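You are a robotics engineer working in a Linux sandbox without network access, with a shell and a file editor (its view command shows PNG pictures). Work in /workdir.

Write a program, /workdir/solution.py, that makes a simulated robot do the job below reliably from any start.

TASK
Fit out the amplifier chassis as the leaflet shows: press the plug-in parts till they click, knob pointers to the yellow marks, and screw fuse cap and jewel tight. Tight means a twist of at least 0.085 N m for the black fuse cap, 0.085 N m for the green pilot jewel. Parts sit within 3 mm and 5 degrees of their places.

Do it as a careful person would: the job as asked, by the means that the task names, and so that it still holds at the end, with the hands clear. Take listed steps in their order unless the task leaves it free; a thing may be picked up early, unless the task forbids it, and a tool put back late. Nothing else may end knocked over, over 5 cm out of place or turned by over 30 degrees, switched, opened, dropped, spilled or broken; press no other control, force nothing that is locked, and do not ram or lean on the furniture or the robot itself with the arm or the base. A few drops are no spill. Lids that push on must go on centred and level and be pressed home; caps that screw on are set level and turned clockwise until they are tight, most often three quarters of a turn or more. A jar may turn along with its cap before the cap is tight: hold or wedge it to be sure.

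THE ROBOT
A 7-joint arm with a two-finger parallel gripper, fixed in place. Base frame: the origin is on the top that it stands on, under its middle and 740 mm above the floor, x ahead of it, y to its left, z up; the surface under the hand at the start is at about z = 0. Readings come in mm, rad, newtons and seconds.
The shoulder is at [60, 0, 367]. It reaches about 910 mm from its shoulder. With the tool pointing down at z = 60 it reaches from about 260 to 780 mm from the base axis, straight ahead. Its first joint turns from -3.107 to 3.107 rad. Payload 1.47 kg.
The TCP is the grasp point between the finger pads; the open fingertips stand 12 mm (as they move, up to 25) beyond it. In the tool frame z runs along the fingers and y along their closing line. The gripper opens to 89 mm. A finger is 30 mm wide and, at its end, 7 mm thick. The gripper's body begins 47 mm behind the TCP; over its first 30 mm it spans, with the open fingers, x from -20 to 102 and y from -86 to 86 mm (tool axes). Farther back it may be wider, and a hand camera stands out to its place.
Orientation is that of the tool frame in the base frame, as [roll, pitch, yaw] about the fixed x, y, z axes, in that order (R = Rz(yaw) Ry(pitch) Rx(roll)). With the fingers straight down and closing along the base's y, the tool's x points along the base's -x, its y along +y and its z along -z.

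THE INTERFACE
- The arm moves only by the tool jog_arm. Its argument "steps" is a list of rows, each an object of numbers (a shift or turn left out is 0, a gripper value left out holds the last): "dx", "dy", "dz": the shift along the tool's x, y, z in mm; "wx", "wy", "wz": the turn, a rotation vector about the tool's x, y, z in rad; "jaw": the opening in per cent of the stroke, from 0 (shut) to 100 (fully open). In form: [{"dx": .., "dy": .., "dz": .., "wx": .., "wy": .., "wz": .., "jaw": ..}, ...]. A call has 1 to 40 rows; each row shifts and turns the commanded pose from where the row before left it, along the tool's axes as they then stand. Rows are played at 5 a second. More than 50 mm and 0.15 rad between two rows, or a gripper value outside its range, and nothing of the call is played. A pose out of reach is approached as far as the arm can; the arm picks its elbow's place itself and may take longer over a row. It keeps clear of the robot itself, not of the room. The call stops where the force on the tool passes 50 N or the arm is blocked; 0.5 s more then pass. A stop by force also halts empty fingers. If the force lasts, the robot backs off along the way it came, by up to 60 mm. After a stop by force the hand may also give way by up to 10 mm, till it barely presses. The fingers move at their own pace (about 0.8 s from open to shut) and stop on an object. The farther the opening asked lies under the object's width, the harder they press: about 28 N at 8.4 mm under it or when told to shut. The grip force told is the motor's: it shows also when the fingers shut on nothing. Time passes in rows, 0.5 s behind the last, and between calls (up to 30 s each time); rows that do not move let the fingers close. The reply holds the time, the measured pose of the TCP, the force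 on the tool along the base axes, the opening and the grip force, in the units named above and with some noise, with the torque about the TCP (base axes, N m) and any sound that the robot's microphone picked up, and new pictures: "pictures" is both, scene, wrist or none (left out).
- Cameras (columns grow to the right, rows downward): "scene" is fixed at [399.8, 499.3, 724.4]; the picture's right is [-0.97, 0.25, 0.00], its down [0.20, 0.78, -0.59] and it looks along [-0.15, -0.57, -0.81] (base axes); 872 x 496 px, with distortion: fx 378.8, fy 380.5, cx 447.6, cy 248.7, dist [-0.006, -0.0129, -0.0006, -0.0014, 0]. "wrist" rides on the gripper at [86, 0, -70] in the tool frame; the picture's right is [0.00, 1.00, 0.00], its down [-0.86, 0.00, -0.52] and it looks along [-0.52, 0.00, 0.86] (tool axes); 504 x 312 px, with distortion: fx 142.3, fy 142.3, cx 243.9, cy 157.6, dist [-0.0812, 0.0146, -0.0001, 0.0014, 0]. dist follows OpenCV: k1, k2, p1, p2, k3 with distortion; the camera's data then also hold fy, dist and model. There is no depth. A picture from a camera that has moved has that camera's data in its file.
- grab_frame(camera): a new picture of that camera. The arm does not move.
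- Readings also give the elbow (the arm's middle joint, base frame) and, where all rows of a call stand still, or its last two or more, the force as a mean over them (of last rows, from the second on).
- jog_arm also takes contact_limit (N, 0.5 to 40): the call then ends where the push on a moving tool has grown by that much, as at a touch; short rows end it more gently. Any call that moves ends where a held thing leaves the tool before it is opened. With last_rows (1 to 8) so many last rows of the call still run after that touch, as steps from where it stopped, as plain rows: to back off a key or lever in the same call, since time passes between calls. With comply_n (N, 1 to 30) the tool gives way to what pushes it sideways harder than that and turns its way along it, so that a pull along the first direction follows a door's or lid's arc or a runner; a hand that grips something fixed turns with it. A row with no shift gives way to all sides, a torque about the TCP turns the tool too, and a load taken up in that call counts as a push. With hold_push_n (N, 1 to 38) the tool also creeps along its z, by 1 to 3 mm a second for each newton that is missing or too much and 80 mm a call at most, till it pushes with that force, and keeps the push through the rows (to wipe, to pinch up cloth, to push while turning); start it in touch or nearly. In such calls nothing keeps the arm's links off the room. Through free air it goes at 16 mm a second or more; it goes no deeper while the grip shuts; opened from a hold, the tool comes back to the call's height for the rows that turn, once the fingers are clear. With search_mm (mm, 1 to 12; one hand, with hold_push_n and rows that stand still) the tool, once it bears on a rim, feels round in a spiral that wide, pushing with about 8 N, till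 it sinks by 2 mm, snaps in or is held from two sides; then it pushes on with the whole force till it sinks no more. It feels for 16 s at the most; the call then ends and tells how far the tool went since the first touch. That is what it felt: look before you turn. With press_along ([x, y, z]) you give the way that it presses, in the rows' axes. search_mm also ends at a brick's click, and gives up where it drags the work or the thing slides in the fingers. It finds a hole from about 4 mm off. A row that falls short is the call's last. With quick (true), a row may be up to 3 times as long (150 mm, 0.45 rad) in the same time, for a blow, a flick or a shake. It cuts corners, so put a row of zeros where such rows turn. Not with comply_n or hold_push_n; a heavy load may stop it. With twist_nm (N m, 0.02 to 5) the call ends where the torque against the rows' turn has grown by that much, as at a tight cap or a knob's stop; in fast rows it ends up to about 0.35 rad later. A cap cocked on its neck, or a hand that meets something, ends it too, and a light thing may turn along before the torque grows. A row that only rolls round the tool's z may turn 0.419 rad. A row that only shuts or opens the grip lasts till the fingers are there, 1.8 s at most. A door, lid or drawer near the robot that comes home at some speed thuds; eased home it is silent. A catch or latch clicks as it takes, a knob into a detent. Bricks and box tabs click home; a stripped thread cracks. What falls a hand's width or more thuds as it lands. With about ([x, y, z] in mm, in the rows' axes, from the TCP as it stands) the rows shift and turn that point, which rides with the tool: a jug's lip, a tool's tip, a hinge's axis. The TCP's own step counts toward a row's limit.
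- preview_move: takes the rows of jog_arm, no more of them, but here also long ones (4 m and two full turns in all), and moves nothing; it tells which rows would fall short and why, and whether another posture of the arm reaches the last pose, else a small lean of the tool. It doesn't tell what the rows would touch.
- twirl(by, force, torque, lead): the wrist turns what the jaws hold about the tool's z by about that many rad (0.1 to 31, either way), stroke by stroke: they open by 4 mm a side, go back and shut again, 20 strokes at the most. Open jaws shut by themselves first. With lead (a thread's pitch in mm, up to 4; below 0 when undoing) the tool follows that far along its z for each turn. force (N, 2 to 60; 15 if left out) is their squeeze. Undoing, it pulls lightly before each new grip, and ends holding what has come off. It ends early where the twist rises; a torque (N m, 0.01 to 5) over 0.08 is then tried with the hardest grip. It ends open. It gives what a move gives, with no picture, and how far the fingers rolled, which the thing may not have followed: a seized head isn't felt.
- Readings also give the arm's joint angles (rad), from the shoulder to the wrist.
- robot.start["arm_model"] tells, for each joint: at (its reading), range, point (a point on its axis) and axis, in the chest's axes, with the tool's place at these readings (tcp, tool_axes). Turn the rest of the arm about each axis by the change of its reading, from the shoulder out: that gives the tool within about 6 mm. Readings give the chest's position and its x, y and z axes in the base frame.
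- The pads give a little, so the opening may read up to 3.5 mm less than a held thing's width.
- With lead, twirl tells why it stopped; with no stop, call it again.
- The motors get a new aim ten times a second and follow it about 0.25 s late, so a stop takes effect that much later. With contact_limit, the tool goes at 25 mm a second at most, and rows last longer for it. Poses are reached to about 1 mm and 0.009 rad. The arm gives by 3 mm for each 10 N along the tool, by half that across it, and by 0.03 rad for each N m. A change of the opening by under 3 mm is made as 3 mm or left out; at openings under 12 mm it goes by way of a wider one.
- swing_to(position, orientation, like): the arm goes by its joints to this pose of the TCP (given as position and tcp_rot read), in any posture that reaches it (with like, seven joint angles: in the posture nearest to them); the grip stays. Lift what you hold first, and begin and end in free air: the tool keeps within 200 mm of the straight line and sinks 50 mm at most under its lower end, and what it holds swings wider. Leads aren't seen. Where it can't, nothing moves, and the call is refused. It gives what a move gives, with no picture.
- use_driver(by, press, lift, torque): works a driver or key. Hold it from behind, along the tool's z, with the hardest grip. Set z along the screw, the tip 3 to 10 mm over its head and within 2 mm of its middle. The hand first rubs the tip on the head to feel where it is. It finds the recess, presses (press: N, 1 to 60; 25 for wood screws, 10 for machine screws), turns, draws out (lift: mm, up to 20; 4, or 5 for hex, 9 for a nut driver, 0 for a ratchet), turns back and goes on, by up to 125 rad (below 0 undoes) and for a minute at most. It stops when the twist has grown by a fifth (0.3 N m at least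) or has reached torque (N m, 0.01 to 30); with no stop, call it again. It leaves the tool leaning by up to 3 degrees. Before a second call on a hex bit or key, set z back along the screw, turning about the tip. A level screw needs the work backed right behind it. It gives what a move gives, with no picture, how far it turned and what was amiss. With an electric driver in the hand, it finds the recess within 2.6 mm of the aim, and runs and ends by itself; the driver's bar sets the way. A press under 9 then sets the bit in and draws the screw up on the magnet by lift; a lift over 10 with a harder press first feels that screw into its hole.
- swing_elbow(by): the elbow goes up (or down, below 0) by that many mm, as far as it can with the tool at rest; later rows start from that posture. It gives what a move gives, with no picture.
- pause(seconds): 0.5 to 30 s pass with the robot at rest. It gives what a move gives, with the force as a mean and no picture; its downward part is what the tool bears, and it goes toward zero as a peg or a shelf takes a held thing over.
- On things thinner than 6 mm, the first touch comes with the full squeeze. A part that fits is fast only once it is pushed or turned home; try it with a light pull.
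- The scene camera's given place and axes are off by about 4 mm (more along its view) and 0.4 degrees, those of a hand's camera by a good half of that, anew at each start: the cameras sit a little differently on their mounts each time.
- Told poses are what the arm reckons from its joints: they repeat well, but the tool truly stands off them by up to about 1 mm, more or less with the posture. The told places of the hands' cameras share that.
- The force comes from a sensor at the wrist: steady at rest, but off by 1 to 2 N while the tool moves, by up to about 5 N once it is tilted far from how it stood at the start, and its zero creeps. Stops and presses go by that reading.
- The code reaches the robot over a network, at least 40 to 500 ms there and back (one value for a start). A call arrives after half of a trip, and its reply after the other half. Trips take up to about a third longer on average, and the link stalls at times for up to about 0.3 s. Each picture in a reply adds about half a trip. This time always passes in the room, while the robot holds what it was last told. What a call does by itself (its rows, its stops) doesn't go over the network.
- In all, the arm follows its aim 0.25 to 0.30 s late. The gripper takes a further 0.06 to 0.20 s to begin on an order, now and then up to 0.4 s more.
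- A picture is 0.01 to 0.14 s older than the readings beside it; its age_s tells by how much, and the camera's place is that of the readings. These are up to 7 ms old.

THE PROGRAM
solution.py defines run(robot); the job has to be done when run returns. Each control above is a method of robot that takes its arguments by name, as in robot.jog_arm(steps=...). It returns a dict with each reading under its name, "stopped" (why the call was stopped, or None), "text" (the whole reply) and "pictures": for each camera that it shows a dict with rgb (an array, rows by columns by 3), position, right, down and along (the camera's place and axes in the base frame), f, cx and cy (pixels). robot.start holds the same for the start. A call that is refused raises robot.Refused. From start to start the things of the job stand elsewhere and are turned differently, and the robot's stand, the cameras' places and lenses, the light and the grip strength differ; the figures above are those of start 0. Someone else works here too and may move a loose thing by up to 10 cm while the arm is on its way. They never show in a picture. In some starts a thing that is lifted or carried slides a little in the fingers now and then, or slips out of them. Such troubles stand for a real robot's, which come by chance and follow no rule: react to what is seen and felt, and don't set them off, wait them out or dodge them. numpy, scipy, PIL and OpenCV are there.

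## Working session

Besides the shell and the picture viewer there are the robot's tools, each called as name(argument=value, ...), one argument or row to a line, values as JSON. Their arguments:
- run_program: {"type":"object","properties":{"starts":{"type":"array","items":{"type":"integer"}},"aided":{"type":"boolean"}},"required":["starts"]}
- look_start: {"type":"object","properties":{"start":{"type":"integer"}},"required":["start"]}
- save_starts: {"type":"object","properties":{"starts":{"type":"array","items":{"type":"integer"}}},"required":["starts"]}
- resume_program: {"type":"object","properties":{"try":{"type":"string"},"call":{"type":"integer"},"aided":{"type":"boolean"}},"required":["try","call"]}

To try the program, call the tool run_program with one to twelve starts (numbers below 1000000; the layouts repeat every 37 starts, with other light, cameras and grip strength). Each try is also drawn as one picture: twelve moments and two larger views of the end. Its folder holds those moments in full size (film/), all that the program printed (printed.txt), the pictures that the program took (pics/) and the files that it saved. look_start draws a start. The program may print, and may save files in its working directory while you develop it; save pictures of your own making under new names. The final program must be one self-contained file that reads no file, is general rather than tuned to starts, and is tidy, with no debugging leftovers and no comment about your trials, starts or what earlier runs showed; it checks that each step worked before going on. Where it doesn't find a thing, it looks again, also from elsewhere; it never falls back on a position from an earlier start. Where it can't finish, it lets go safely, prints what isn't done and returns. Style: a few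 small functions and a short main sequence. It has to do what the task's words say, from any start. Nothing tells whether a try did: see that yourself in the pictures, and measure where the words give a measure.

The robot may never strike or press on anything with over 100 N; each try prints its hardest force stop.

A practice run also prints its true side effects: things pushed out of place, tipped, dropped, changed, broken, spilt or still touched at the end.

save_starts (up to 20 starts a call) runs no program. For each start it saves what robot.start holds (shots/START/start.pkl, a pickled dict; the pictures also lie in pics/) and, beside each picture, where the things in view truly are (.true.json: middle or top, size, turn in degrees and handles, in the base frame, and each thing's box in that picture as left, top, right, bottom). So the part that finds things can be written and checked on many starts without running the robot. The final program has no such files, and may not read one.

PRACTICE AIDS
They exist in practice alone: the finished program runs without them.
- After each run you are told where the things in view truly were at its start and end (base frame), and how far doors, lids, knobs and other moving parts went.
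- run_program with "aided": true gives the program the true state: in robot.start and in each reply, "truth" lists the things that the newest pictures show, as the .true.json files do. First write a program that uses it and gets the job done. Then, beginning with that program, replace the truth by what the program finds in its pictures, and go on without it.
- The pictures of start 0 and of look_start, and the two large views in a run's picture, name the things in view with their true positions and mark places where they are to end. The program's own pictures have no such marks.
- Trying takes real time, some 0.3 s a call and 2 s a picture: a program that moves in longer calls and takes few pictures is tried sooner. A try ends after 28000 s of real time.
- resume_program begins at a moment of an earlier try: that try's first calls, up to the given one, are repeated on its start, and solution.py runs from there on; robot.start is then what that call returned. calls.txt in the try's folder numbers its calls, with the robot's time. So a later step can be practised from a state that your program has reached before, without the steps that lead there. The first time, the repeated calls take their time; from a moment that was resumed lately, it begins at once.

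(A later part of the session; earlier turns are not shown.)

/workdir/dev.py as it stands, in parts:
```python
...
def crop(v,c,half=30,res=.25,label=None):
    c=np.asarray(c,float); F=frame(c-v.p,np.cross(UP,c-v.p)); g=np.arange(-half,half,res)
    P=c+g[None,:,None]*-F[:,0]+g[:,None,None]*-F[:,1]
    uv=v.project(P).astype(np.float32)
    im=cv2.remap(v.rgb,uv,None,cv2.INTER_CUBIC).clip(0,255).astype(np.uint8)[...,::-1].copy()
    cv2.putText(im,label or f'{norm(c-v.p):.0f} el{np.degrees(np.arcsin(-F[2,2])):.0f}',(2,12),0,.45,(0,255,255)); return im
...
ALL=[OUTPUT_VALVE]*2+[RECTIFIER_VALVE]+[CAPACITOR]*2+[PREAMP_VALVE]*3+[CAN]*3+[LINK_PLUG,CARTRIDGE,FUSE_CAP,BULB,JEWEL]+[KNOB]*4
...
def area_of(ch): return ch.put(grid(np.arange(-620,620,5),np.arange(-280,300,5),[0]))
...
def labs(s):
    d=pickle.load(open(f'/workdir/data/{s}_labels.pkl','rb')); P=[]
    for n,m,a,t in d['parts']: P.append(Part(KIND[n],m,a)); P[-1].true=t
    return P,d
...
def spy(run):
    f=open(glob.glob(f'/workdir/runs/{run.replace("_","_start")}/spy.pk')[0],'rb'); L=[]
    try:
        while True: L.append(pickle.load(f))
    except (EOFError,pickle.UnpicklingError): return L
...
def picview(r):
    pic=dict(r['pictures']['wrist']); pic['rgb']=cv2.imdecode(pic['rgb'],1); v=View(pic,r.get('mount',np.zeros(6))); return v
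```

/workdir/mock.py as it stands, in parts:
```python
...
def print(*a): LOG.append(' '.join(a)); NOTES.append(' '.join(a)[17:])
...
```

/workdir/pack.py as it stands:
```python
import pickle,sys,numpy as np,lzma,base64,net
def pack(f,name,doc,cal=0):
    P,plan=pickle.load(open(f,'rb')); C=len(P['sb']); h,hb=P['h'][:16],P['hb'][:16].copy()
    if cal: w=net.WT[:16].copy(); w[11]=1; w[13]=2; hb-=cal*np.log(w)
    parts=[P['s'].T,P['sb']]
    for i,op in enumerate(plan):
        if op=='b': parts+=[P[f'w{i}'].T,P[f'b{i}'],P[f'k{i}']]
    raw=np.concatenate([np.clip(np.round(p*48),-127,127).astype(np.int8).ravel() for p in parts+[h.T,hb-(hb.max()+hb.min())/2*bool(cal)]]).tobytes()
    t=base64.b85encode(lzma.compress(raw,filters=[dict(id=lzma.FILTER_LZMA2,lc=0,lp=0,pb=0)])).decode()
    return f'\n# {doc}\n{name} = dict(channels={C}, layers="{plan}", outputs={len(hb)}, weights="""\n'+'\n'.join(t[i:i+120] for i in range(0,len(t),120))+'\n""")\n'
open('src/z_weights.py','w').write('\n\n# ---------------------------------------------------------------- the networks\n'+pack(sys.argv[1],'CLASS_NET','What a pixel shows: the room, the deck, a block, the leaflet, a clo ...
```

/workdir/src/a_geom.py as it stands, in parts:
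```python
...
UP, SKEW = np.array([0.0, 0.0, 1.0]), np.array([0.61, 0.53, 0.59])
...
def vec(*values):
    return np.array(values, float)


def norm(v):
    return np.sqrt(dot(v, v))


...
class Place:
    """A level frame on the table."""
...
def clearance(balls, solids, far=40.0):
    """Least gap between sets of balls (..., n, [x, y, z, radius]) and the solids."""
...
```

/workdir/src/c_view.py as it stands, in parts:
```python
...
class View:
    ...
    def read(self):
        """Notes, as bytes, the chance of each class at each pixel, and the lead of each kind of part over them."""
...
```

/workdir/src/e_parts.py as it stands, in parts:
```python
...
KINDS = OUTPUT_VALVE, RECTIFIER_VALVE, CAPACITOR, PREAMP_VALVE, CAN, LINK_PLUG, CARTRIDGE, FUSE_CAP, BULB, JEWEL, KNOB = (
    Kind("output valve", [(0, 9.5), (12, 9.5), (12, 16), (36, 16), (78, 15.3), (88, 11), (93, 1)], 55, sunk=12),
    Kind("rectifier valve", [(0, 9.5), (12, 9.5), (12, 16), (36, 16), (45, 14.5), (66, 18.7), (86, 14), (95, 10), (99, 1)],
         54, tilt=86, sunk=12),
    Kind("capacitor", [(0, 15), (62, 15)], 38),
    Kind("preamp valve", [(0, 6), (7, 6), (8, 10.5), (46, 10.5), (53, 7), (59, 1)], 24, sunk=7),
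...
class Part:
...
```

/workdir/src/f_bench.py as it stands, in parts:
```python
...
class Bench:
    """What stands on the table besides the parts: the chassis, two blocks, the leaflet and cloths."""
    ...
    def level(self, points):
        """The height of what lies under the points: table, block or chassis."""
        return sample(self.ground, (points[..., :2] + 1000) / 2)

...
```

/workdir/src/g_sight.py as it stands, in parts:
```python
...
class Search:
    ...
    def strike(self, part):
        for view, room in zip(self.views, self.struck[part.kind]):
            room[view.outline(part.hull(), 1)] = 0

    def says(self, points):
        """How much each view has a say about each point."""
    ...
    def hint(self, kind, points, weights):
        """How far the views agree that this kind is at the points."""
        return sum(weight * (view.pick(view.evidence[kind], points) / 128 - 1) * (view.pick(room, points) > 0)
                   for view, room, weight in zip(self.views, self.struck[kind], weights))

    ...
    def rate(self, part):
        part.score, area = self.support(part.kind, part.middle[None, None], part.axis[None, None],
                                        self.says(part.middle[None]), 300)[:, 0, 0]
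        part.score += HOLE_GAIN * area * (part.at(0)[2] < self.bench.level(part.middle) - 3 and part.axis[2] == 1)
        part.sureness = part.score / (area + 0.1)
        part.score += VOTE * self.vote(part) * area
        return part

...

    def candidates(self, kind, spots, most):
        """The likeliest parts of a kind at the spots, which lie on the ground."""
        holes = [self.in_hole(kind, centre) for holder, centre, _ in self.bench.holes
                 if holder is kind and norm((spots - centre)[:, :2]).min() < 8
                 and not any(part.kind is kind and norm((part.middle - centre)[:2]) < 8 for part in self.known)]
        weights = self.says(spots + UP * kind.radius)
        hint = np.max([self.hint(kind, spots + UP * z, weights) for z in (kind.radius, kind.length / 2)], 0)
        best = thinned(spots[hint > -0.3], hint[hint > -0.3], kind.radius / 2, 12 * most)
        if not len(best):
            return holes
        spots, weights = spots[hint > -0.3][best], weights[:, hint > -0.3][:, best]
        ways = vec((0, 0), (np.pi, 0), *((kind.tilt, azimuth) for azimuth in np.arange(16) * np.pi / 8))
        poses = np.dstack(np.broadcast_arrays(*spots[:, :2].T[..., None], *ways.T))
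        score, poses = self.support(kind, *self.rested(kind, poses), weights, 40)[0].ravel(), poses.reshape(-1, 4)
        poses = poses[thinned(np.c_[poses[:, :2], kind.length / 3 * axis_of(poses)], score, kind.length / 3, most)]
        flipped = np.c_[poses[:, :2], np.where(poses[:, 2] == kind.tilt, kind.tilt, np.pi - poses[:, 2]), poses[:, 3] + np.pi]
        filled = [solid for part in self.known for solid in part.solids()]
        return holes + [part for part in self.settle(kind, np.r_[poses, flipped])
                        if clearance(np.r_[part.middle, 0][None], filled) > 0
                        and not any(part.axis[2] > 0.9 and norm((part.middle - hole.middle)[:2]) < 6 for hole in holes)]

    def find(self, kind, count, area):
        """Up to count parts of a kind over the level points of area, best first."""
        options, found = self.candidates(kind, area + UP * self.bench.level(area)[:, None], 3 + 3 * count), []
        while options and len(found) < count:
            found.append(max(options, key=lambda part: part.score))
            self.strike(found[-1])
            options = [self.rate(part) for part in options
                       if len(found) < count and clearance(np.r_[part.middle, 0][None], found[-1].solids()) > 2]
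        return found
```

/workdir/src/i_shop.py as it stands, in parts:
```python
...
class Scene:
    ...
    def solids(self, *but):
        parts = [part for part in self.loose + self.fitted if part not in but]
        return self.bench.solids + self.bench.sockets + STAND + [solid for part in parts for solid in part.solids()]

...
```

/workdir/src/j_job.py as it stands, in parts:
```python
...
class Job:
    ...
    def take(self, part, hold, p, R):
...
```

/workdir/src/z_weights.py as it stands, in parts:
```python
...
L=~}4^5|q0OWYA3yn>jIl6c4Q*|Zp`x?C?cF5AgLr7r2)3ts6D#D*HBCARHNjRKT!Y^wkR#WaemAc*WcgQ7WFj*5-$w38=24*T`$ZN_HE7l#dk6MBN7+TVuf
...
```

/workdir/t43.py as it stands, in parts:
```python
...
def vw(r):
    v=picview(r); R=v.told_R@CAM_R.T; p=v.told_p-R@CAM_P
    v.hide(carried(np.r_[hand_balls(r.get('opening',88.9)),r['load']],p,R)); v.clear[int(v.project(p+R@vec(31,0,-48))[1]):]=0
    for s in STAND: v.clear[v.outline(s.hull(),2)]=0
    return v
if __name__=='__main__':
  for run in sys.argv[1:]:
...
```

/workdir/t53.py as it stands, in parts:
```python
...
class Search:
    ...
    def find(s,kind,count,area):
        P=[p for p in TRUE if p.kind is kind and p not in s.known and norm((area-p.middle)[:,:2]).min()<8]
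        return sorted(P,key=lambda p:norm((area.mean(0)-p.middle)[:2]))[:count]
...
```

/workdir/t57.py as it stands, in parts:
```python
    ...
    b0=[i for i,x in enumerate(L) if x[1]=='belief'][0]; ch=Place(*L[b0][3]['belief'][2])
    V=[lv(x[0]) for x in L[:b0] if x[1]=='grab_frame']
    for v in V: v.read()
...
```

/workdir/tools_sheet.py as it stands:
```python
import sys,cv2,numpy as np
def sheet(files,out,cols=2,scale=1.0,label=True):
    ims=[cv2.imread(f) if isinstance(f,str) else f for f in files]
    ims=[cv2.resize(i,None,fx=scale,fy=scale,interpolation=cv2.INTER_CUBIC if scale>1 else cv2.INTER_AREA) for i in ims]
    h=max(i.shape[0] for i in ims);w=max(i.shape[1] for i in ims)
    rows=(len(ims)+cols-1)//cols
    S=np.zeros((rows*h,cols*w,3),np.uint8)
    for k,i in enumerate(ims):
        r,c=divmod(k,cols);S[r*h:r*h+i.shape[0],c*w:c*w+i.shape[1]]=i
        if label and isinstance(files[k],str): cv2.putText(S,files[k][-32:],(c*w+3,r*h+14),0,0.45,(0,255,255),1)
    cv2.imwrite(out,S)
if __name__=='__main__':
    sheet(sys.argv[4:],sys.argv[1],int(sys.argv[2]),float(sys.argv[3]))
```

```bash
cd /workdir && export OMP_NUM_THREADS=1 OPENBLAS_NUM_THREADS=1 && R="$(echo 036_{149..160}) 034_86 $(echo 037_{185..192})"
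(python3 t68.py $R > t68b.txt 2>&1 &) ; sleep 6; python3 pack.py data/c48c.net data/e24b.net; timeout 560 python3 t68.py $R > t68c.txt 2>&1; sleep 5; echo B; cat t68b.txt; echo C; cat t68c.txt
```

```text
B
036_149 [224, 227] screening can [-0. -0. -1.] -> [ 0.  0. -1.] s0.11 off 1.6
036_149 [231, 234] screening can [-0. -0. -1.] -> [-0. -0. -1.] s-0.07 off 0.2
036_152 [184, 187] screening can [-0. -0. -1.] -> [ 0.  0. -1.] s0.05 off 0.6
036_153 [232, 235] screening can [-0. -0. -1.] -> [-0.  0. -1.] s0.14 off 1.2
036_153 [239, 242] screening can [-0. -0. -1.] -> [ 0.7  -0.14  0.7 ] s0.48 off 9.6
036_155 [221, 224] screening can [-0. -0. -1.] -> [ 0. -0. -1.] s0.07 off 0.5
036_156 [177, 180] screening can [-0. -0. -1.] -> [-0.  0. -1.] s-0.17 off 2.7
036_157 [227, 230] screening can [-0. -0. -1.] -> [ 0.  0. -1.] s0.15 off 0.7
036_157 [297, 300] screening can [-0. -0. -1.] -> [-0. -0. -1.] s0.18 off 0.4
036_159 [221, 224] screening can [-0. -0. -1.] -> [ 0.  0. -1.] s0.32 off 3.5
036_159 [228, 231] screening can [-0. -0. -1.] -> [ 0.  0. -1.] s0.34 off 4.5
036_160 [464, 467] knob [-0. -0. -1.] -> [ 0.97  0.18 -0.16] s0.61 off 4.0
034_86 [508, 510] screening can [-1.   -0.01  0.  ] -> [-1.    0.07  0.  ] s0.21 off 3.1
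037_186 [402, 405] screening can [0. 0. 1.] -> [0. 0. 1.] s0.63 off 3.4
037_191 [573, 577] fuse [0. 0. 1.] -> [0. 0. 1.] s0.22 off 0.0
037_192 [637, 642] fuse [0. 0. 1.] -> [0. 0. 1.] s0.20 off 0.0
('capacitor', 'down') 25 sure min/med 0.73 0.78 bad 0 off 0.3
('capacitor', 'lie') 1 sure min/med 0.77 0.77 bad 0 off 0.7
('capacitor', 'up') 17 sure min/med 0.72 0.78 bad 0 off 0.1
('fuse', 'up') 9 sure min/med 0.2 0.38 bad 0 off 0.0
('fuse cap', 'down') 21 sure min/med 0.37 0.52 bad 0 off 0.3
('fuse cap', 'lie') 10 sure min/med 0.5 0.56 bad 0 off 0.1
('fuse cap', 'up') 13 sure min/med 0.41 0.5 bad 0 off 0.1
('jewel', 'up') 11 sure min/med 0.66 0.72 bad 0 off 0.1
('knob', 'down') 10 sure min/med 0.6 0.66 bad 1 off 0.3
('knob', 'lie') 7 sure min/med 0.5 0.59 bad 0 off 0.1
('knob', 'up') 36 sure min/med 0.56 0.71 bad 0 off 0.1
('link plug', 'down') 18 sure min/med 0.66 0.71 bad 0 off 0.2
('link plug', 'up') 9 sure min/med 0.71 0.76 bad 0 off 0.0
('output valve', 'lie') 4 sure min/med 0.67 0.7 bad 0 off 0.4
('output valve', 'up') 18 sure min/med 0.64 0.75 bad 0 off 0.1
('pilot bulb', 'up') 9 sure min/med 0.25 0.3 bad 0 off 0.1
('preamp valve', 'lie') 22 sure min/med 0.35 0.7 bad 0 off 0.2
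('preamp valve', 'up') 27 sure min/med 0.54 0.71 bad 0 off 0.1
('rectifier valve', 'lie') 6 sure min/med 0.53 0.61 bad 0 off 0.2
('rectifier valve', 'up') 9 sure min/med 0.64 0.73 bad 0 off 0.1
('screening can', 'down') 25 sure min/med -0.17 0.32 bad 1 off 1.1
('screening can', 'lie') 29 sure min/med 0.21 0.67 bad 0 off 0.2
('screening can', 'up') 27 sure min/med 0.52 0.67 bad 0 off 0.2
C
036_150 [497, 500] knob [-0. -0. -1.] -> [ 0.26 -0.95 -0.16] s0.61 off 5.0
036_154 [512, 515] knob [-0. -0. -1.] -> [ 0.98 -0.12 -0.16] s0.72 off 4.5
036_159 [221, 224] screening can [-0. -0. -1.] -> [ 0.  0. -1.] s0.75 off 3.2
034_86 [181, 184] capacitor [ 0.04 -1.   -0.  ] -> [ 0.03 -1.    0.  ] s0.76 off 3.5
034_86 [826, 830] pilot bulb [0. 0. 1.] -> [0. 0. 1.] s0.22 off 0.8
037_186 [402, 405] screening can [0. 0. 1.] -> [0. 0. 1.] s0.68 off 3.3
037_186 [806, 810] pilot bulb [0. 0. 1.] -> [0. 0. 1.] s0.20 off 0.4
037_188 [334, 337] screening can [ 0.75 -0.47  0.47] -> [ 0.84 -0.54  0.  ] s0.66 off 6.0
037_190 [483, 486] screening can [-0.97  0.24  0.  ] -> [-0.97  0.25  0.  ] s0.71 off 3.3
037_190 [825, 829] pilot bulb [0. 0. 1.] -> [0. 0. 1.] s0.22 off 0.5
037_191 [573, 577] fuse [0. 0. 1.] -> [0. 0. 1.] s0.18 off 0.6
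037_191 [750, 753] pilot bulb [0. 0. 1.] -> [0. 0. 1.] s0.21 off 0.3
037_192 [637, 642] fuse [0. 0. 1.] -> [0. 0. 1.] s0.15 off 0.5
('capacitor', 'down') 25 sure min/med 0.76 0.81 bad 0 off 0.2
('capacitor', 'lie') 1 sure min/med 0.76 0.76 bad 0 off 3.5
('capacitor', 'up') 17 sure min/med 0.75 0.8 bad 0 off 0.1
('fuse', 'up') 9 sure min/med 0.15 0.36 bad 0 off 0.3
('fuse cap', 'down') 21 sure min/med 0.6 0.7 bad 0 off 0.3
('fuse cap', 'lie') 10 sure min/med 0.57 0.73 bad 0 off 0.4
('fuse cap', 'up') 13 sure min/med 0.7 0.76 bad 0 off 0.3
('jewel', 'up') 11 sure min/med 0.61 0.67 bad 0 off 0.4
('knob', 'down') 10 sure min/med 0.61 0.72 bad 2 off 0.7
('knob', 'lie') 7 sure min/med 0.6 0.65 bad 0 off 0.4
('knob', 'up') 36 sure min/med 0.44 0.72 bad 0 off 0.2
('link plug', 'down') 18 sure min/med 0.6 0.68 bad 0 off 0.2
('link plug', 'up') 9 sure min/med 0.71 0.74 bad 0 off 0.3
('output valve', 'lie') 4 sure min/med 0.69 0.74 bad 0 off 0.6
('output valve', 'up') 18 sure min/med 0.7 0.79 bad 0 off 0.2
('pilot bulb', 'up') 9 sure min/med 0.2 0.27 bad 0 off 0.4
('preamp valve', 'lie') 22 sure min/med 0.45 0.69 bad 0 off 0.6
('preamp valve', 'up') 27 sure min/med 0.52 0.7 bad 0 off 0.3
('rectifier valve', 'lie') 6 sure min/med 0.69 0.74 bad 0 off 0.8
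('rectifier valve', 'up') 9 sure min/med 0.71 0.78 bad 0 off 0.3
('screening can', 'down') 25 sure min/med 0.68 0.77 bad 0 off 1.1
('screening can', 'lie') 29 sure min/med 0.35 0.73 bad 1 off 0.6
('screening can', 'up') 27 sure min/med 0.67 0.73 bad 0 off 0.5
```

```bash
cd /workdir && sed -n 40,80p dev.py; grep -n "334\|337\|33[89]\]\|34[0-9]\]" runs/037_start188/trace.txt | head; grep -l "survey\|Bench(" t5*.py t6*.py | tr '\n' ' '
```

```text
        if norm(p.middle-v.p)>450: continue
        px=(v.project(p.hull())+.5)*scale-.5; cv2.polylines(im,[cv2.convexHull(np.int32(px*16))],True,(0,255,0),1,cv2.LINE_AA,4)
        t=np.int32((v.project(p.at(p.kind.length))+.5)*scale); cv2.circle(im,tuple(t.tolist()),2,(255,0,255),-1); cv2.putText(im,p.kind.name[:3],(int(t[0])+8,int(t[1])),0,.4,(0,255,255))
    return im
def area_of(ch): return ch.put(grid(np.arange(-620,620,5),np.arange(-280,300,5),[0]))
def labels(s,run='022'):
    out=[]
    for n,m,a,t in pickle.load(open(f'runs/{run}_start{s}/labels.pkl','rb')):
        out.append(Part([k for k in ALL if k.name==n][0],m,a)); out[-1].true=t
    return out
STARTS=[s for s in range(37,74) if s!=72]
def data(s,read=False):
    d=pickle.load(open(f'/workdir/data/{s}.pkl','rb')); V=[]
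    for x in d['views']: v=View.__new__(View); v.__dict__.update(x); V.append(v); read and v.read()
    return V,Place(*d['ch']),d['T']
KIND={k.name:k for k in ALL}
def labs(s):
    d=pickle.load(open(f'/workdir/data/{s}_labels.pkl','rb')); P=[]
    for n,m,a,t in d['parts']: P.append(Part(KIND[n],m,a)); P[-1].true=t
    return P,d
def save_labs(s,P,d):
    d['parts']=[(p.kind.name,p.middle,p.axis,p.true) for p in P]; pickle.dump(d,open(f'/workdir/data/{s}_labels.pkl','wb'))
def tones(rgb): return np.log(rgb + np.float32(8)) @ np.float32([[-0.6, 0.8, 0], [-0.2, -1.4, 1], [0.8, 0.6, 0]])
def spy(run):
    f=open(glob.glob(f'/workdir/runs/{run.replace("_","_start")}/spy.pk')[0],'rb'); L=[]
    try:
        while True: L.append(pickle.load(f))
    except (EOFError,pickle.UnpicklingError): return L
def pose(r): return vec(*r['position']),Rotation.from_euler('xyz',r['tcp_rot']).as_matrix()
def picview(r):
    pic=dict(r['pictures']['wrist']); pic['rgb']=cv2.imdecode(pic['rgb'],1); v=View(pic,r.get('mount',np.zeros(6))); return v
123:[337] examine <screening can [609.3  97.7  27.7] [0.75, -0.47, 0.47] s0.56 v0.0>
124:[337] take <screening can [609.3  97.7  27.7] [0.75, -0.47, 0.47] s0.56 v0.0> (lean -40 w28.8 o41 s0.0 h42 r0.7) [624.9  87.8  55.5] tilt22
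125:[346] put <screening can [  36.8 -476.4   32. ] up s1.00 v0.0> (lean -40 w28.8 o41 s0.0 h42 r0.7) [  50.6 -468.5   61.2] tilt40
t55.py t57.py t62.py t63.py t68.py 
```

```bash
cd /workdir && export OMP_NUM_THREADS=1 OPENBLAS_NUM_THREADS=1 && cat t57.py; cat > t69.py <<'E'
exec(open('t43.py').read().split("if __name__")[0])
# first survey of runs, against the labels
tot=0
for run in sys.argv[1:]:
    s=int(run[4:]); L=spy(run)
    if s%37==35: continue
    P,_=labs(37+s%37)
    k=[i for i,x in enumerate(L) if x[1]=='belief'][0]; G=[x[3] for x in L[:k] if x[1]=='grab_frame']
    V=[vw(dict(r,mount=G[-1]['mount'])) for r in G]; ch=Place(*L[k][3]['belief'][2]); B=Bench(V,ch); S=Search(V,B)
    F=[p for kind in KINDS for p in S.find(kind,ALL.count(kind),area_of(ch)) if p.sureness>0]; out=[]
    for q in P:
        m=[p for p in F if p.kind is q.kind and norm(p.middle-q.middle)<20]
        if not m: out.append(f'MISS {q.kind.name}')
        elif m[0].axis@q.axis<.85: out.append(f'{q.kind.name}:axis{m[0].axis@q.axis:.1f}')
        elif q.kind in(CARTRIDGE,BULB): out.append(f'{q.kind.name[-4:]}{m[0].sureness:.2f}')
    print(run,len(F),*out,flush=True)
E
(timeout 570 python3 t69.py 034_{86..97} 035_{135..141} > t69a.txt 2>&1 &); timeout 570 python3 t69.py 035_{142..145} 035_147 037_{185..196} > t69b.txt 2>&1; sleep 30; cat t69a.txt t69b.txt
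```

```text
from track import *
import paint as PA, paint2
f4=np.float32
def ends_of(v,p,s,i,rng,L=None,fakes=True):
    R=[]; fake=[]
    for _ in range(rng.poisson((3 if p.axis[2]<.9 else .6) if p.kind.length<30 else .3)*fakes):
        a=UP if rng.random()<.4 else heading(rng.uniform(0,7))+UP*rng.choice([0,.15,rng.normal()*.8]); a=unit(a)
        if abs(a@p.axis)<.8: fake.append(Part(p.kind,p.middle+rng.normal(size=3)*1.5+(p.kind.length>30)*(rng.choice([-1,1])*a+p.axis*rng.choice([-1,1]))*rng.uniform(0,p.kind.length/2.5),a))
    for q in [p]+fake:
        k=q.kind
        if k.name=='fuse': continue
        for h,sg in((0,-1),(k.length,1)):
            c=q.at(h); dist=norm(v.p-c); cs=unit(v.p-c)@q.axis*sg
            if dist>300 or cs<-.3 or unit(c-v.p)@v.R[:,2]<.65: continue
            pts=q.at(h-sg*vec(1,3,5)); px=np.int32(v.project(pts)+.5)
            if (px<0).any() or (px>=v.size).any() or ((L[px[:,1],px[:,0]].astype(int)-5)//3!=KINDS.index(k)).any(): continue
            F=frame(v.p-c,q.axis*sg); g=np.linspace(-1,1,48)*(k.radius+5)*1.5; X=q.at(h-3*sg)+g[None,:,None]*F[:,0]+g[:,None,None]*F[:,1]
            if v.pick(v.clear,X[12:-12,12:-12]).min()<1: continue
            R.append((s,i,KINDS.index(k),sg*(q is p),cs,dist,q.axis[2],k.radius+5,cv2.remap(v.rgb,v.project(X).astype(f4),None,cv2.INTER_CUBIC)))
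    return R
for run in sys.argv[1:]:
    F,L=frames_of(run); R=dict(F); s=int(run.split('_')[1]); rng=np.random.default_rng(s); op={}; o=88.9
    for n,name,a,r in L: o=r.get('opening',o); op[n]=o
    mount=F[-1][1]['mount']; T=dict(mount=mount); lv=lambda n:lightview(dict(r=R[n],opening=op[n]),T)
    b0=[i for i,x in enumerate(L) if x[1]=='belief'][0]; ch=Place(*L[b0][3]['belief'][2])
    V=[lv(x[0]) for x in L[:b0] if x[1]=='grab_frame']
    for v in V: v.read()
    B=Bench(V,ch); rays=PA.rays_of(V[0]); wood=PA.wood_of(V,ch); front=Place(*B.front.at(0,17,0)[:2],B.front.pose[2])
    items=[]
    if run[:3]=='036': items=[(mk(k,c,a,1,'ud'),ns) for k,c,a,ns in pickle.load(open(f'data/ud_{run}.pk','rb'))]
    if run[:3]=='036':
        for i,x in enumerate(L):
            if x[1]=='label' and x[3]['kind'] in('capacitor','link plug') and x[3]['dot']>.99 and (abs(x[3]['axis'][2])<.1 or x[3]['axis'][2]>.99):
                items.append((mk(x[3]['kind'],x[3]['middle'],x[3]['axis'],1,'ex'),[g[0] for g in L[:i] if g[1]=='grab_frame'][-2:]))
    for i,x in enumerate(L):
        if run[:3]!='036' and x[1]=='belief' and i>b0:
            G=[g for g in L[max(i-40,0):i] if g[1]=='grab_frame'][-2:]
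            if not all('close_views' in g[3]['why'] for g in G): continue
            k,c,a,su=x[3]['belief'][0][-1]; p=mk(k,c,a,su,'ex')
            if su<.25 or .2<abs(a[2])<.99: continue
            if k=='capacitor' and s%37==12:
                if c[1]<-200: p.axis=-p.axis
            items.append((p,[g[0] for g in G]))
    X=[]; REC=[]; E=[]
    for i,(p,ns) in enumerate(items):
        for n in ns:
            r=R[n]; v=lv(n)
            if unit(p.middle-v.p)@v.R[:,2]<.7 or norm(p.middle-v.p)>260: continue
            if run[:3]=='036' and 'take' in r['why'] and n!=min([m for m in ns if 'take' in R[m]['why']]): continue
            others=[q for q in bel(r['belief']) if not(q.kind is p.kind and norm(q.middle-p.middle)<25) and not(q.kind.name==p.kind.name and norm(q.middle-p.middle)<25)]
            Lb=PA.paint(v,rays,ch,B.blocks,front,others+[p],wood)
            E+=ends_of(v,p,s,100+i,rng,Lb)
            if p.src=='ud':
                m=v.outline(p.hull(),22); own=v.outline(p.hull(),1)
                for q in others: m&=~v.outline(q.hull(),4)|own
                Lb[~m]=255; rec=paint2.records(v,Lb,[p],ch,B.blocks,(s,i),rng)
                REC+=[(len(X),)+x for x in rec if x[2]!=11]; X.append(np.dstack([v.rgb,Lb]))
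    pickle.dump(E,open(f'data/x{run}_ends.pk','wb'))
    if X: np.save(f'data/x{run}_xy.npy',np.array(X)); np.save(f'data/x{run}_rec.npy',np.array(REC))
    print(run,len(items),len(X),len(E),sum(e[6]<-.9 and e[3]!=0 for e in E),flush=True)
034_86 19 fuse0.35 MISS knob bulb0.30
034_87 20 fuse0.34 bulb0.22
034_88 20 fuse0.34 bulb0.33
034_89 20 fuse0.27 bulb0.29
034_90 20 fuse0.30 bulb0.22
034_91 19 MISS knob fuse0.31 bulb0.29
034_92 19 MISS knob fuse0.24 bulb0.26
034_93 20 fuse0.46 bulb0.31
034_94 18 fuse0.32 MISS knob MISS knob bulb0.25
034_95 19 MISS knob fuse0.23 bulb0.22
034_96 18 MISS knob MISS knob fuse0.27 bulb0.21
034_97 20 fuse0.34 bulb0.22
035_135 20 fuse0.35 bulb0.31
035_136 20 fuse0.43 bulb0.33
035_137 17 MISS knob MISS knob MISS knob fuse0.43 bulb0.29
035_138 19 MISS knob fuse0.29 bulb0.32
035_139 20 fuse0.31 bulb0.29
035_140 20 fuse0.37 bulb0.29
035_142 19 MISS knob fuse0.32 bulb0.37
035_143 20 fuse0.33 bulb0.28
035_144 20 fuse0.30 bulb0.34 knob:axis-0.2
035_145 20 fuse0.40 bulb0.23
035_147 20 fuse0.25 MISS pilot bulb
037_185 18 MISS knob MISS knob fuse0.37 bulb0.31
037_186 20 fuse0.36 bulb0.19
037_187 20 fuse0.37 bulb0.25
037_188 19 MISS knob fuse0.29 bulb0.31
037_189 19 fuse0.39 bulb0.31 MISS knob
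037_190 19 fuse0.24 MISS knob bulb0.28
037_191 20 fuse0.35 bulb0.33
037_192 19 fuse0.38 MISS knob bulb0.36
037_193 19 fuse0.29 MISS knob bulb0.32
037_194 20 fuse0.37 bulb0.25
037_195 19 MISS knob fuse0.36 bulb0.32
037_196 19 MISS knob fuse0.45 bulb0.31
```

```bash
cd /workdir && export OMP_NUM_THREADS=1 OPENBLAS_NUM_THREADS=1 && python3 - <<'E'
exec(open('t43.py').read().split("if __name__")[0])
L=spy('037_188'); R={x[0]:x[3] for x in L if x[1]=='grab_frame'}
ims=[crop(picview(R[n]),vec(609.3,97.7,27.7),60,.35) for n in R if 328<n<345]
tile(ims,'v/a.png',4)
for n in (334,337):
    print([t for t in R[n]['truth'] if 'can' in t['name']])
E
```

```text
[{'name': 'screening can', 'centre': [675.0, 174.0, 14.0], 'size': [29.0, 29.0, 64.0], 'yaw': 65.0, 'tilt': 90, 'foot_top_z': [-4.0, 32.0]}, {'name': 'screening can', 'centre': [607.0, 97.0, 32.0], 'size': [29.0, 29.0, 64.0], 'yaw': 57.0, 'tilt': 90, 'foot_top_z': [12.0, 53.0]}, {'name': 'screening can', 'centre': [450.0, 5.0, 84.0], 'size': [29.0, 29.0, 64.0], 'yaw': -65.0, 'tilt': 0, 'foot_top_z': [52.0, 116.0]}]
[{'name': 'screening can', 'centre': [675.0, 174.0, 14.0], 'size': [29.0, 29.0, 64.0], 'yaw': 65.0, 'tilt': 90, 'foot_top_z': [-4.0, 32.0]}, {'name': 'screening can', 'centre': [607.0, 97.0, 32.0], 'size': [29.0, 29.0, 64.0], 'yaw': 57.0, 'tilt': 90, 'foot_top_z': [12.0, 53.0]}, {'name': 'screening can', 'centre': [450.0, 5.0, 84.0], 'size': [29.0, 29.0, 64.0], 'yaw': -65.0, 'tilt': 0, 'foot_top_z': [52.0, 116.0]}]
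```

```bash
cd /workdir && for d in runs/037_* runs/035_*; do echo -n "$d: "; grep "survey" $d/trace.txt | sed 's/.*\] //' | tr '\n' ' '; echo; done; grep -A21 "survey" runs/037_start185/trace.txt | grep knob | head -8
```

```text
runs/037_start185: 19  1  1  1  
runs/037_start186: 20  
runs/037_start187: 20  
runs/037_start188: 20  
runs/037_start189: 19  1  
runs/037_start190: 18  1  1  
runs/037_start191: 20  
runs/037_start192: 19  1  
runs/037_start193: 19  1  
runs/037_start194: 20  
runs/037_start195: 19  1  
runs/037_start196: 19  1  
runs/035_start135: 19  12  
runs/035_start136: 19  1  
runs/035_start137: 17  2  1  
runs/035_start138: 20  
runs/035_start139: 20  
runs/035_start140: 20  3  
runs/035_start141: 19  1  
runs/035_start142: 19  1  
runs/035_start143: 19  16  
runs/035_start144: 20  
runs/035_start145: 20  
runs/035_start147: 20  
      <knob [554.  401.5   9.5] [-0.0, -0.0, -1.0] s0.70 v0.0> 
      <knob [637.7 275.8  27.5] up s0.69 v0.0> 
      <knob [515.4 307.5   9.5] up s0.53 v0.0>
      <knob [541.2 174.6  27.5] up s0.68 v0.0>
[1248] examine <knob [541.6 174.   27.5] up s0.76 v0.0>
[1248] take <knob [541.6 174.   27.5] up s0.76 v0.0> (lean -0 w22.5 o40 s0.0 h6 r1.1) [541.6 174.   49. ] tilt0
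      <knob [613.1 528.5  12.8] [-0.21, -0.96, -0.16] s0.61 v0.0>
[1358] examine <knob [612.9 526.9  12.8] [-0.27, -0.95, -0.16] s0.50 v0.0>
```

```bash
cd /workdir && export OMP_NUM_THREADS=1 OPENBLAS_NUM_THREADS=1 && cat > t70.py <<'E'
exec(open('t43.py').read().split("if __name__")[0])
for run in sys.argv[1:]:
    s=int(run[4:]); L=spy(run)
    P,_=labs(37+s%37)
    k=[i for i,x in enumerate(L) if x[1]=='belief'][0]; G=[x[3] for x in L[:k] if x[1]=='grab_frame']
    V=[vw(dict(r,mount=G[-1]['mount'])) for r in G]; ch=Place(*L[k][3]['belief'][2]); B=Bench(V,ch); S=Search(V,B)
    area=area_of(ch)
    op=S.candidates(KNOB,area+UP*B.level(area)[:,None],15)
    print(run)
    for q in P:
        if q.kind is KNOB:
            r=S.rate(Part(KNOB,q.middle,q.axis)); print('  true',ch.take(q.middle),q.axis,f'{r.sureness:.2f} {r.score:.2f}', 'hint',S.hint(KNOB,q.middle[None],S.says(q.middle[None])))
    for p in op: print('   opt',ch.take(p.middle),p.axis,f'{p.sureness:.2f} {p.score:.2f}')
E
python3 t70.py 035_137 037_185
```

```text
035_137
  true [-366.51  -11.1    28.  ] [0. 0. 1.] 0.35 0.71 hint [0.63]
  true [-206.86 -101.72   12.  ] [-0.56 -0.82 -0.16] 0.44 0.56 hint [0.18]
  true [-433.01 -138.85   10.  ] [ 0.  0. -1.] 0.39 0.74 hint [0.65]
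  true [-313.01 -139.31   10.  ] [0. 0. 1.] 0.69 1.19 hint [0.92]
   opt [-154.85  -73.72   65.1 ] [0. 0. 1.] -0.79 -1.08
   opt [-100.38  -70.97   65.1 ] [0. 0. 1.] -0.77 -0.98
   opt [-44.37 -73.7   65.1 ] [0. 0. 1.] -0.79 -1.01
   opt [ 10.67 -73.94  65.1 ] [0. 0. 1.] -0.80 -1.11
   opt [-313.22 -139.77    9.5 ] [0. 0. 1.] 0.69 1.20
   opt [-312.54 -137.94    9.5 ] [ 0. -0. -1.] 0.60 0.59
   opt [-313.17 -139.69    9.5 ] [0. 0. 1.] 0.69 1.20
   opt [-313.22 -139.73    9.5 ] [0. 0. 1.] 0.69 1.20
   opt [-312.7  -138.7    12.81] [-0.97 -0.16 -0.16] 0.62 0.80
   opt [-312.67 -137.97    9.5 ] [ 0.  0. -1.] 0.60 0.59
   opt [-312.57 -138.16   12.81] [-0.78 -0.61 -0.16] 0.64 0.76
   opt [-313.21 -136.97   12.81] [ 0.88  0.44 -0.16] 0.62 0.69
   opt [-313.28 -138.61   12.81] [-0.6   0.78 -0.16] 0.62 0.77
   opt [-313.41 -138.67   12.81] [-0.56  0.81 -0.16] 0.62 0.77
   opt [-311.71 -136.92   12.81] [ 0.66 -0.74 -0.16] 0.60 0.67
   opt [-311.64 -136.82   12.81] [ 0.71 -0.69 -0.16] 0.59 0.67
   opt [-312.51 -138.73   12.81] [-0.93 -0.32 -0.16] 0.63 0.79
   opt [-313.21 -139.66    9.5 ] [0. 0. 1.] 0.69 1.20
   opt [-313.37 -137.09   12.81] [ 0.87  0.47 -0.16] 0.62 0.69
   opt [-312.6  -137.96    9.5 ] [-0. -0. -1.] 0.60 0.59
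   opt [-313.16 -139.6     9.5 ] [0. 0. 1.] 0.69 1.20
   opt [-312.65 -137.97    9.5 ] [-0.  0. -1.] 0.60 0.59
   opt [-312.6  -137.91    9.5 ] [-0. -0. -1.] 0.60 0.59
   opt [-313.31 -136.89   12.81] [ 0.9   0.4  -0.16] 0.62 0.69
   opt [-313.21 -139.68    9.5 ] [0. 0. 1.] 0.69 1.20
   opt [-313.68 -137.39   12.81] [ 0.36  0.92 -0.16] 0.59 0.72
   opt [-312.59 -138.39   12.81] [-0.89 -0.43 -0.16] 0.64 0.78
   opt [-311.94 -138.31   12.81] [-0.18 -0.97 -0.16] 0.60 0.74
   opt [-311.52 -138.02   12.81] [ 0.09 -0.98 -0.16] 0.59 0.71
   opt [-313.21 -138.75   12.81] [-0.66  0.74 -0.16] 0.62 0.78
   opt [-313.18 -138.7    12.81] [-0.66  0.73 -0.16] 0.62 0.78
   opt [-313.37 -137.02   12.81] [ 0.87  0.47 -0.16] 0.62 0.69
   opt [-312.65 -137.94    9.5 ] [-0. -0. -1.] 0.60 0.59
   opt [-312.61 -138.75   12.81] [-0.96 -0.24 -0.16] 0.62 0.79
037_185
  true [-370.88   14.21   28.  ] [0. 0. 1.] 0.64 1.11 hint [0.96]
  true [-230.94   20.16   28.  ] [0. 0. 1.] 0.65 1.21 hint [0.93]
  true [-398.78 -133.22   10.  ] [ 0.  0. -1.] 0.74 1.28 hint [0.93]
  true [-305.2  -94.6   12. ] [-0.85  0.49 -0.16] 0.67 0.98 hint [0.94]
   opt [-153.19  -72.72   65.1 ] [0. 0. 1.] -0.79 -1.00
   opt [-102.93  -68.33   65.1 ] [0. 0. 1.] -0.91 -1.17
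   opt [-46.14 -70.56  65.1 ] [0. 0. 1.] -0.79 -1.05
   opt [ 10.77 -71.74  65.1 ] [0. 0. 1.] -0.80 -1.07
   opt [-397.8  -134.79    9.5 ] [ 0.  0. -1.] 0.77 1.31
   opt [-399.32 -134.96   12.81] [ 0.64  0.76 -0.16] 0.76 0.92
   opt [-398.39 -133.14   15.51] [ 0.98 -0.01  0.19] 0.76 0.90
   opt [-398.03 -136.22   14.12] [-0.37  0.68 -0.63] 0.73 1.13
   opt [-369.81   13.5    27.5 ] [0. 0. 1.] 0.65 1.16
   opt [-396.83 -135.94   12.81] [-0.99 -0.05 -0.16] 0.78 0.93
   opt [-396.67 -134.22   12.81] [-0.28 -0.95 -0.16] 0.75 0.91
   opt [-397.48 -134.2    14.55] [ 0.24 -0.32  0.92] 0.75 0.85
   opt [-396.38 -134.34   12.81] [-0.4  -0.9  -0.16] 0.75 0.92
   opt [-397.71 -133.86   15.12] [ 0.35 -0.31  0.88] 0.76 0.90
   opt [-397.57 -136.4    13.96] [-0.45  0.68 -0.58] 0.73 1.12
   opt [-397.74 -134.82    9.5 ] [ 0.  0. -1.] 0.77 1.31
   opt [-396.59 -135.75   12.81] [-0.96 -0.24 -0.16] 0.78 0.93
   opt [-396.22 -134.66   12.81] [-0.57 -0.81 -0.16] 0.76 0.94
   opt [-398.47 -133.28   15.22] [0.99 0.03 0.15] 0.77 0.89
   opt [-397.03 -135.56   13.92] [-0.26 -0.21  0.94] 0.72 0.88
   opt [-396.27 -134.54   12.81] [-0.53 -0.84 -0.16] 0.76 0.94
   opt [-396.95 -136.39   13.89] [-0.61  0.39 -0.68] 0.74 1.12
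   opt [-397.05 -133.97   12.81] [ 0.02 -0.99 -0.16] 0.75 0.89
   opt [-369.52   13.48   27.5 ] [-0. -0. -1.] 0.53 0.46
   opt [-398.18 -133.08   13.5 ] [ 0.48  0.19 -0.85] 0.72 1.09
   opt [-398.87 -135.73   14.03] [ 0.05  0.8  -0.59] 0.73 1.08
   opt [-397.77 -134.73    9.5 ] [-0. -0. -1.] 0.77 1.31
   opt [-398.69 -136.1    13.99] [-0.17  0.79 -0.59] 0.73 1.11
   opt [-397.78 -134.82    9.5 ] [-0. -0. -1.] 0.77 1.31
   opt [-396.71 -132.34   16.47] [ 0.31 -0.75  0.59] 0.73 0.97
   opt [-396.67 -133.51   15.86] [ 0.01 -0.58  0.82] 0.76 0.98
   opt [-399.37 -134.48   12.81] [ 0.85  0.5  -0.16] 0.77 0.91
   opt [-399.23 -134.41   14.1 ] [ 0.38  0.67 -0.64] 0.73 1.05
   opt [-397.28 -136.38   14.03] [-0.54  0.5  -0.67] 0.73 1.12
```

```bash
cd /workdir && export OMP_NUM_THREADS=1 OPENBLAS_NUM_THREADS=1 && python3 - <<'E'
s=open('src/g_sight.py').read()
a=s.index('        options, found = self.candidates(kind, area')
s=s[:a]+'''        spots, found = area + UP * self.bench.level(area)[:, None], []
        for _ in range(count):
            taken = [solid for part in found for solid in part.solids()]
            options = [part for part in self.candidates(kind, spots) if clearance(np.r_[part.middle, 0][None], taken) > 2]
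            if options:
                found.append(max(options, key=lambda part: part.score))
                self.strike(found[-1])
        return found
'''
s=s.replace("def candidates(self, kind, spots, most):","def candidates(self, kind, spots, most=6):")
open('src/g_sight.py','w').write(s)
E
(timeout 570 python3 t69.py 034_{86..97} 035_{135..141} > t69a.txt 2>&1 &); time timeout 570 python3 t69.py 035_{142..145} 035_147 037_{185..196} > t69b.txt 2>&1; sleep 20; cat t69a.txt t69b.txt
```

```text
034_86 20 fuse0.35 bulb0.30
034_87 20 fuse0.34 bulb0.22
034_88 20 fuse0.34 bulb0.33
034_89 20 fuse0.27 bulb0.29
034_90 20 fuse0.30 bulb0.22
034_91 20 fuse0.31 bulb0.29
034_92 20 fuse0.24 bulb0.26
034_93 20 fuse0.46 bulb0.31
034_94 20 fuse0.32 bulb0.25
034_95 20 fuse0.23 bulb0.22
034_96 20 fuse0.27 bulb0.21
034_97 20 fuse0.34 bulb0.22
035_135 20 fuse0.35 bulb0.31
035_136 20 fuse0.43 bulb0.33
035_137 20 fuse0.43 bulb0.29
035_138 20 fuse0.29 bulb0.32
035_139 20 fuse0.31 bulb0.29
035_140 20 fuse0.37 bulb0.29
035_142 20 fuse0.32 bulb0.37
035_143 20 fuse0.33 bulb0.28
035_144 20 fuse0.30 bulb0.34 knob:axis-0.2
035_145 20 fuse0.40 bulb0.23
035_147 20 fuse0.25 MISS pilot bulb
037_185 20 fuse0.37 bulb0.31
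037_186 20 fuse0.36 bulb0.19
037_187 20 fuse0.37 bulb0.25
037_188 20 fuse0.29 bulb0.31
037_189 20 fuse0.39 bulb0.31
037_190 20 fuse0.24 bulb0.28
037_191 20 fuse0.35 bulb0.33
037_192 20 fuse0.38 bulb0.36
037_193 20 fuse0.29 bulb0.32
037_194 20 fuse0.37 bulb0.25
037_195 20 fuse0.36 bulb0.32
037_196 20 fuse0.45 bulb0.31
real	5m24.263s
user	5m13.160s
sys	0m0.935s
```

```bash
cd /workdir && export OMP_NUM_THREADS=1 OPENBLAS_NUM_THREADS=1 && sed -e 's/KNOB/BULB/g; s/,15)/)/' t70.py > t71.py && python3 t71.py 035_147 037_186 034_96; grep "bulb" runs/035_start147/trace.txt | head; cat > /tmp/v.py <<'E'
exec(open('t43.py').read().split("if __name__")[0])
run='035_147'; s=147; L=spy(run); P,_=labs(37+s%37)
k=[i for i,x in enumerate(L) if x[1]=='belief'][0]; G=[x[3] for x in L[:k] if x[1]=='grab_frame']
V=[vw(dict(r,mount=G[-1]['mount'])) for r in G]; ch=Place(*L[k][3]['belief'][2]); B=Bench(V,ch); S=Search(V,B)
f=S.find(BULB,1,area_of(ch))[0]; q=[q for q in P if q.kind is BULB][0]; ims=[]
for p in (f,q):
    w=S.says(p.middle[None])[:,0]
    ims+=[crop(V[i],p.middle,40,.35) for i in np.argsort(-w)[:4]]
tile(ims,'v/a.png',4)
E
python3 /tmp/v.py
```

```text
035_147
  true [315.27 -80.29  18.  ] [0. 0. 1.] -0.32 -0.15 hint [-0.24]
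   opt [315.57 -80.57  18.  ] [0. 0. 1.] -0.32 -0.15
   opt [ 85.  -70.   65.6] [0. 0. 1.] -0.60 -0.37
   opt [413.72 -67.36   5.4 ] [ 0.91 -0.41  0.  ] 0.26 0.14
   opt [413.27 -68.29   5.4 ] [-0.89  0.45  0.  ] 0.23 0.28
   opt [412.98 -68.41   7.36] [-0.48  0.38  0.79] 0.23 0.22
   opt [413.58 -67.06   7.07] [ 0.54 -0.41 -0.73] 0.23 0.14
   opt [413.42 -67.98   5.4 ] [-0.91  0.43  0.  ] 0.23 0.28
   opt [411.21 -68.23   5.4 ] [-0.69 -0.72  0.  ] 0.07 0.06
   opt [413.48 -68.29   5.4 ] [-0.91  0.42  0.  ] 0.23 0.28
   opt [413.7  -67.29   5.4 ] [ 0.9  -0.43  0.  ] 0.26 0.14
   opt [413.65 -67.05   7.22] [ 0.7  -0.51 -0.5 ] 0.22 0.15
   opt [412.92 -68.19  12.  ] [0. 0. 1.] 0.12 0.09
   opt [413.46 -67.78   5.4 ] [ 0.82 -0.57  0.  ] 0.22 0.13
   opt [412.27 -66.73   5.4 ] [0.95 0.32 0.  ] 0.10 0.06
037_186
  true [314.93 -40.96  18.  ] [0. 0. 1.] 0.18 0.20 hint [0.31]
   opt [315.03 -41.83  18.  ] [0. 0. 1.] 0.19 0.20
   opt [ 85.3  -72.98  65.6 ] [0. 0. 1.] -0.59 -0.37
   opt [-283.72 -142.72   12.  ] [0. 0. 1.] 0.01 0.05
   opt [-283.22 -141.64   12.  ] [ 0.  0. -1.] 0.01 -0.05
   opt [-286.12 -144.53    5.4 ] [-0.74  0.68  0.  ] 0.00 -0.02
   opt [-284.66 -143.89    5.4 ] [ 0.44 -0.9   0.  ] 0.00 0.02
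   opt [  74.06 -163.49    5.4 ] [ 0.93 -0.36  0.  ] 0.00 0.00
   opt [  77.76 -159.05    5.4 ] [-0.98  0.21  0.  ] 0.00 0.00
   opt [-283.09 -141.68   12.  ] [-0.  0. -1.] 0.01 -0.05
   opt [-284.19 -142.71   12.  ] [0. 0. 1.] 0.01 0.05
   opt [-284.77 -143.47    5.4 ] [ 0.62 -0.79  0.  ] 0.00 0.01
   opt [-285.85 -144.41    5.4 ] [-0.36  0.93  0.  ] 0.00 -0.01
   opt [  75.06 -162.77    5.4 ] [-0.94  0.34  0.  ] 0.00 0.00
   opt [  74.89 -172.      5.4 ] [ 1.   -0.06  0.  ] 0.00 0.00
034_96
  true [304.39 -72.62  18.  ] [0. 0. 1.] 0.16 0.18 hint [0.38]
   opt [305.27 -71.26  18.  ] [0. 0. 1.] 0.21 0.21
   opt [ 85.11 -70.41  65.6 ] [0. 0. 1.] -0.61 -0.36
   opt [-257.95   -1.21   30.  ] [0. 0. 1.] 0.00 0.08
   opt [-369.77    0.45   30.  ] [ 0.  0. -1.] -0.00 -0.06
   opt [197.34 126.77  12.  ] [0. 0. 1.] -0.00 0.02
   opt [199.15 125.21  12.  ] [ 0. -0. -1.] -0.00 -0.02
   opt [194.43 137.64   5.4 ] [-0.95 -0.3   0.  ] 0.00 0.00
   opt [193.7  139.65   5.4 ] [0.95 0.3  0.  ] -0.00 0.00
   opt [-257.24   -1.9    30.  ] [-0.  0. -1.] 0.00 -0.07
   opt [-369.      1.38   30.  ] [0. 0. 1.] 0.01 0.06
   opt [199.12 125.18  12.  ] [-0. -0. -1.] -0.00 -0.02
   opt [197.46 126.9   12.  ] [0. 0. 1.] -0.00 0.02
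   opt [194.58 138.16   5.4 ] [0.96 0.26 0.  ] 0.00 0.00
   opt [194.41 137.59   5.4 ] [-0.96 -0.28  0.  ] 0.00 0.00
      <pilot bulb [ 201.8 -328.1    5.4] [-0.91, 0.41, 0.0] s0.20 v0.0> 
[733] fit [pilot bulb (85, -70)]
[740] examine <pilot bulb [ 202.7 -329.     5.4] [-0.93, 0.37, 0.0] s0.21 v0.0>
[740] take <pilot bulb [ 202.7 -329.     5.4] [-0.93, 0.37, 0.0] s0.21 v0.0> (lean -90 w24.5 o38 send h0 r2.7) [ 200.9 -336.8   27.1] tilt0
[749] put <pilot bulb [ 291.7 -423.3    5.4] [-1.0, 0.0, 0.0] s1.00 v0.0> (lean -90 w24.5 o38 send h0 r2.7) [ 292.8 -431.2   27.1] tilt0
[761] examine <pilot bulb [ 292.1 -424.7    5.4] [-1.0, -0.03, 0.0] s0.56 v0.0>
[761] take <pilot bulb [ 292.1 -424.7    5.4] [-1.0, -0.03, 0.0] s0.56 v0.0> (lean -25 w10.7 o23 s-10.0 h10 r2.8) [ 271.8 -425.3   25.9] tilt65
[771] put <pilot bulb [ 291.7 -423.3   12. ] up s1.00 v0.0> (lean -25 w10.7 o23 s-10.0 h10 r2.8) [ 312.2 -423.3   32.3] tilt25
[784] examine <pilot bulb [ 290.1 -423.5   12. ] up s0.62 v0.0>
[784] take <pilot bulb [ 290.1 -423.5   12. ] up s0.62 v0.0> (lean -0 w10.7 o23 s0.0 h14 r2.5) [ 290.1 -423.5   38.9] tilt0
```

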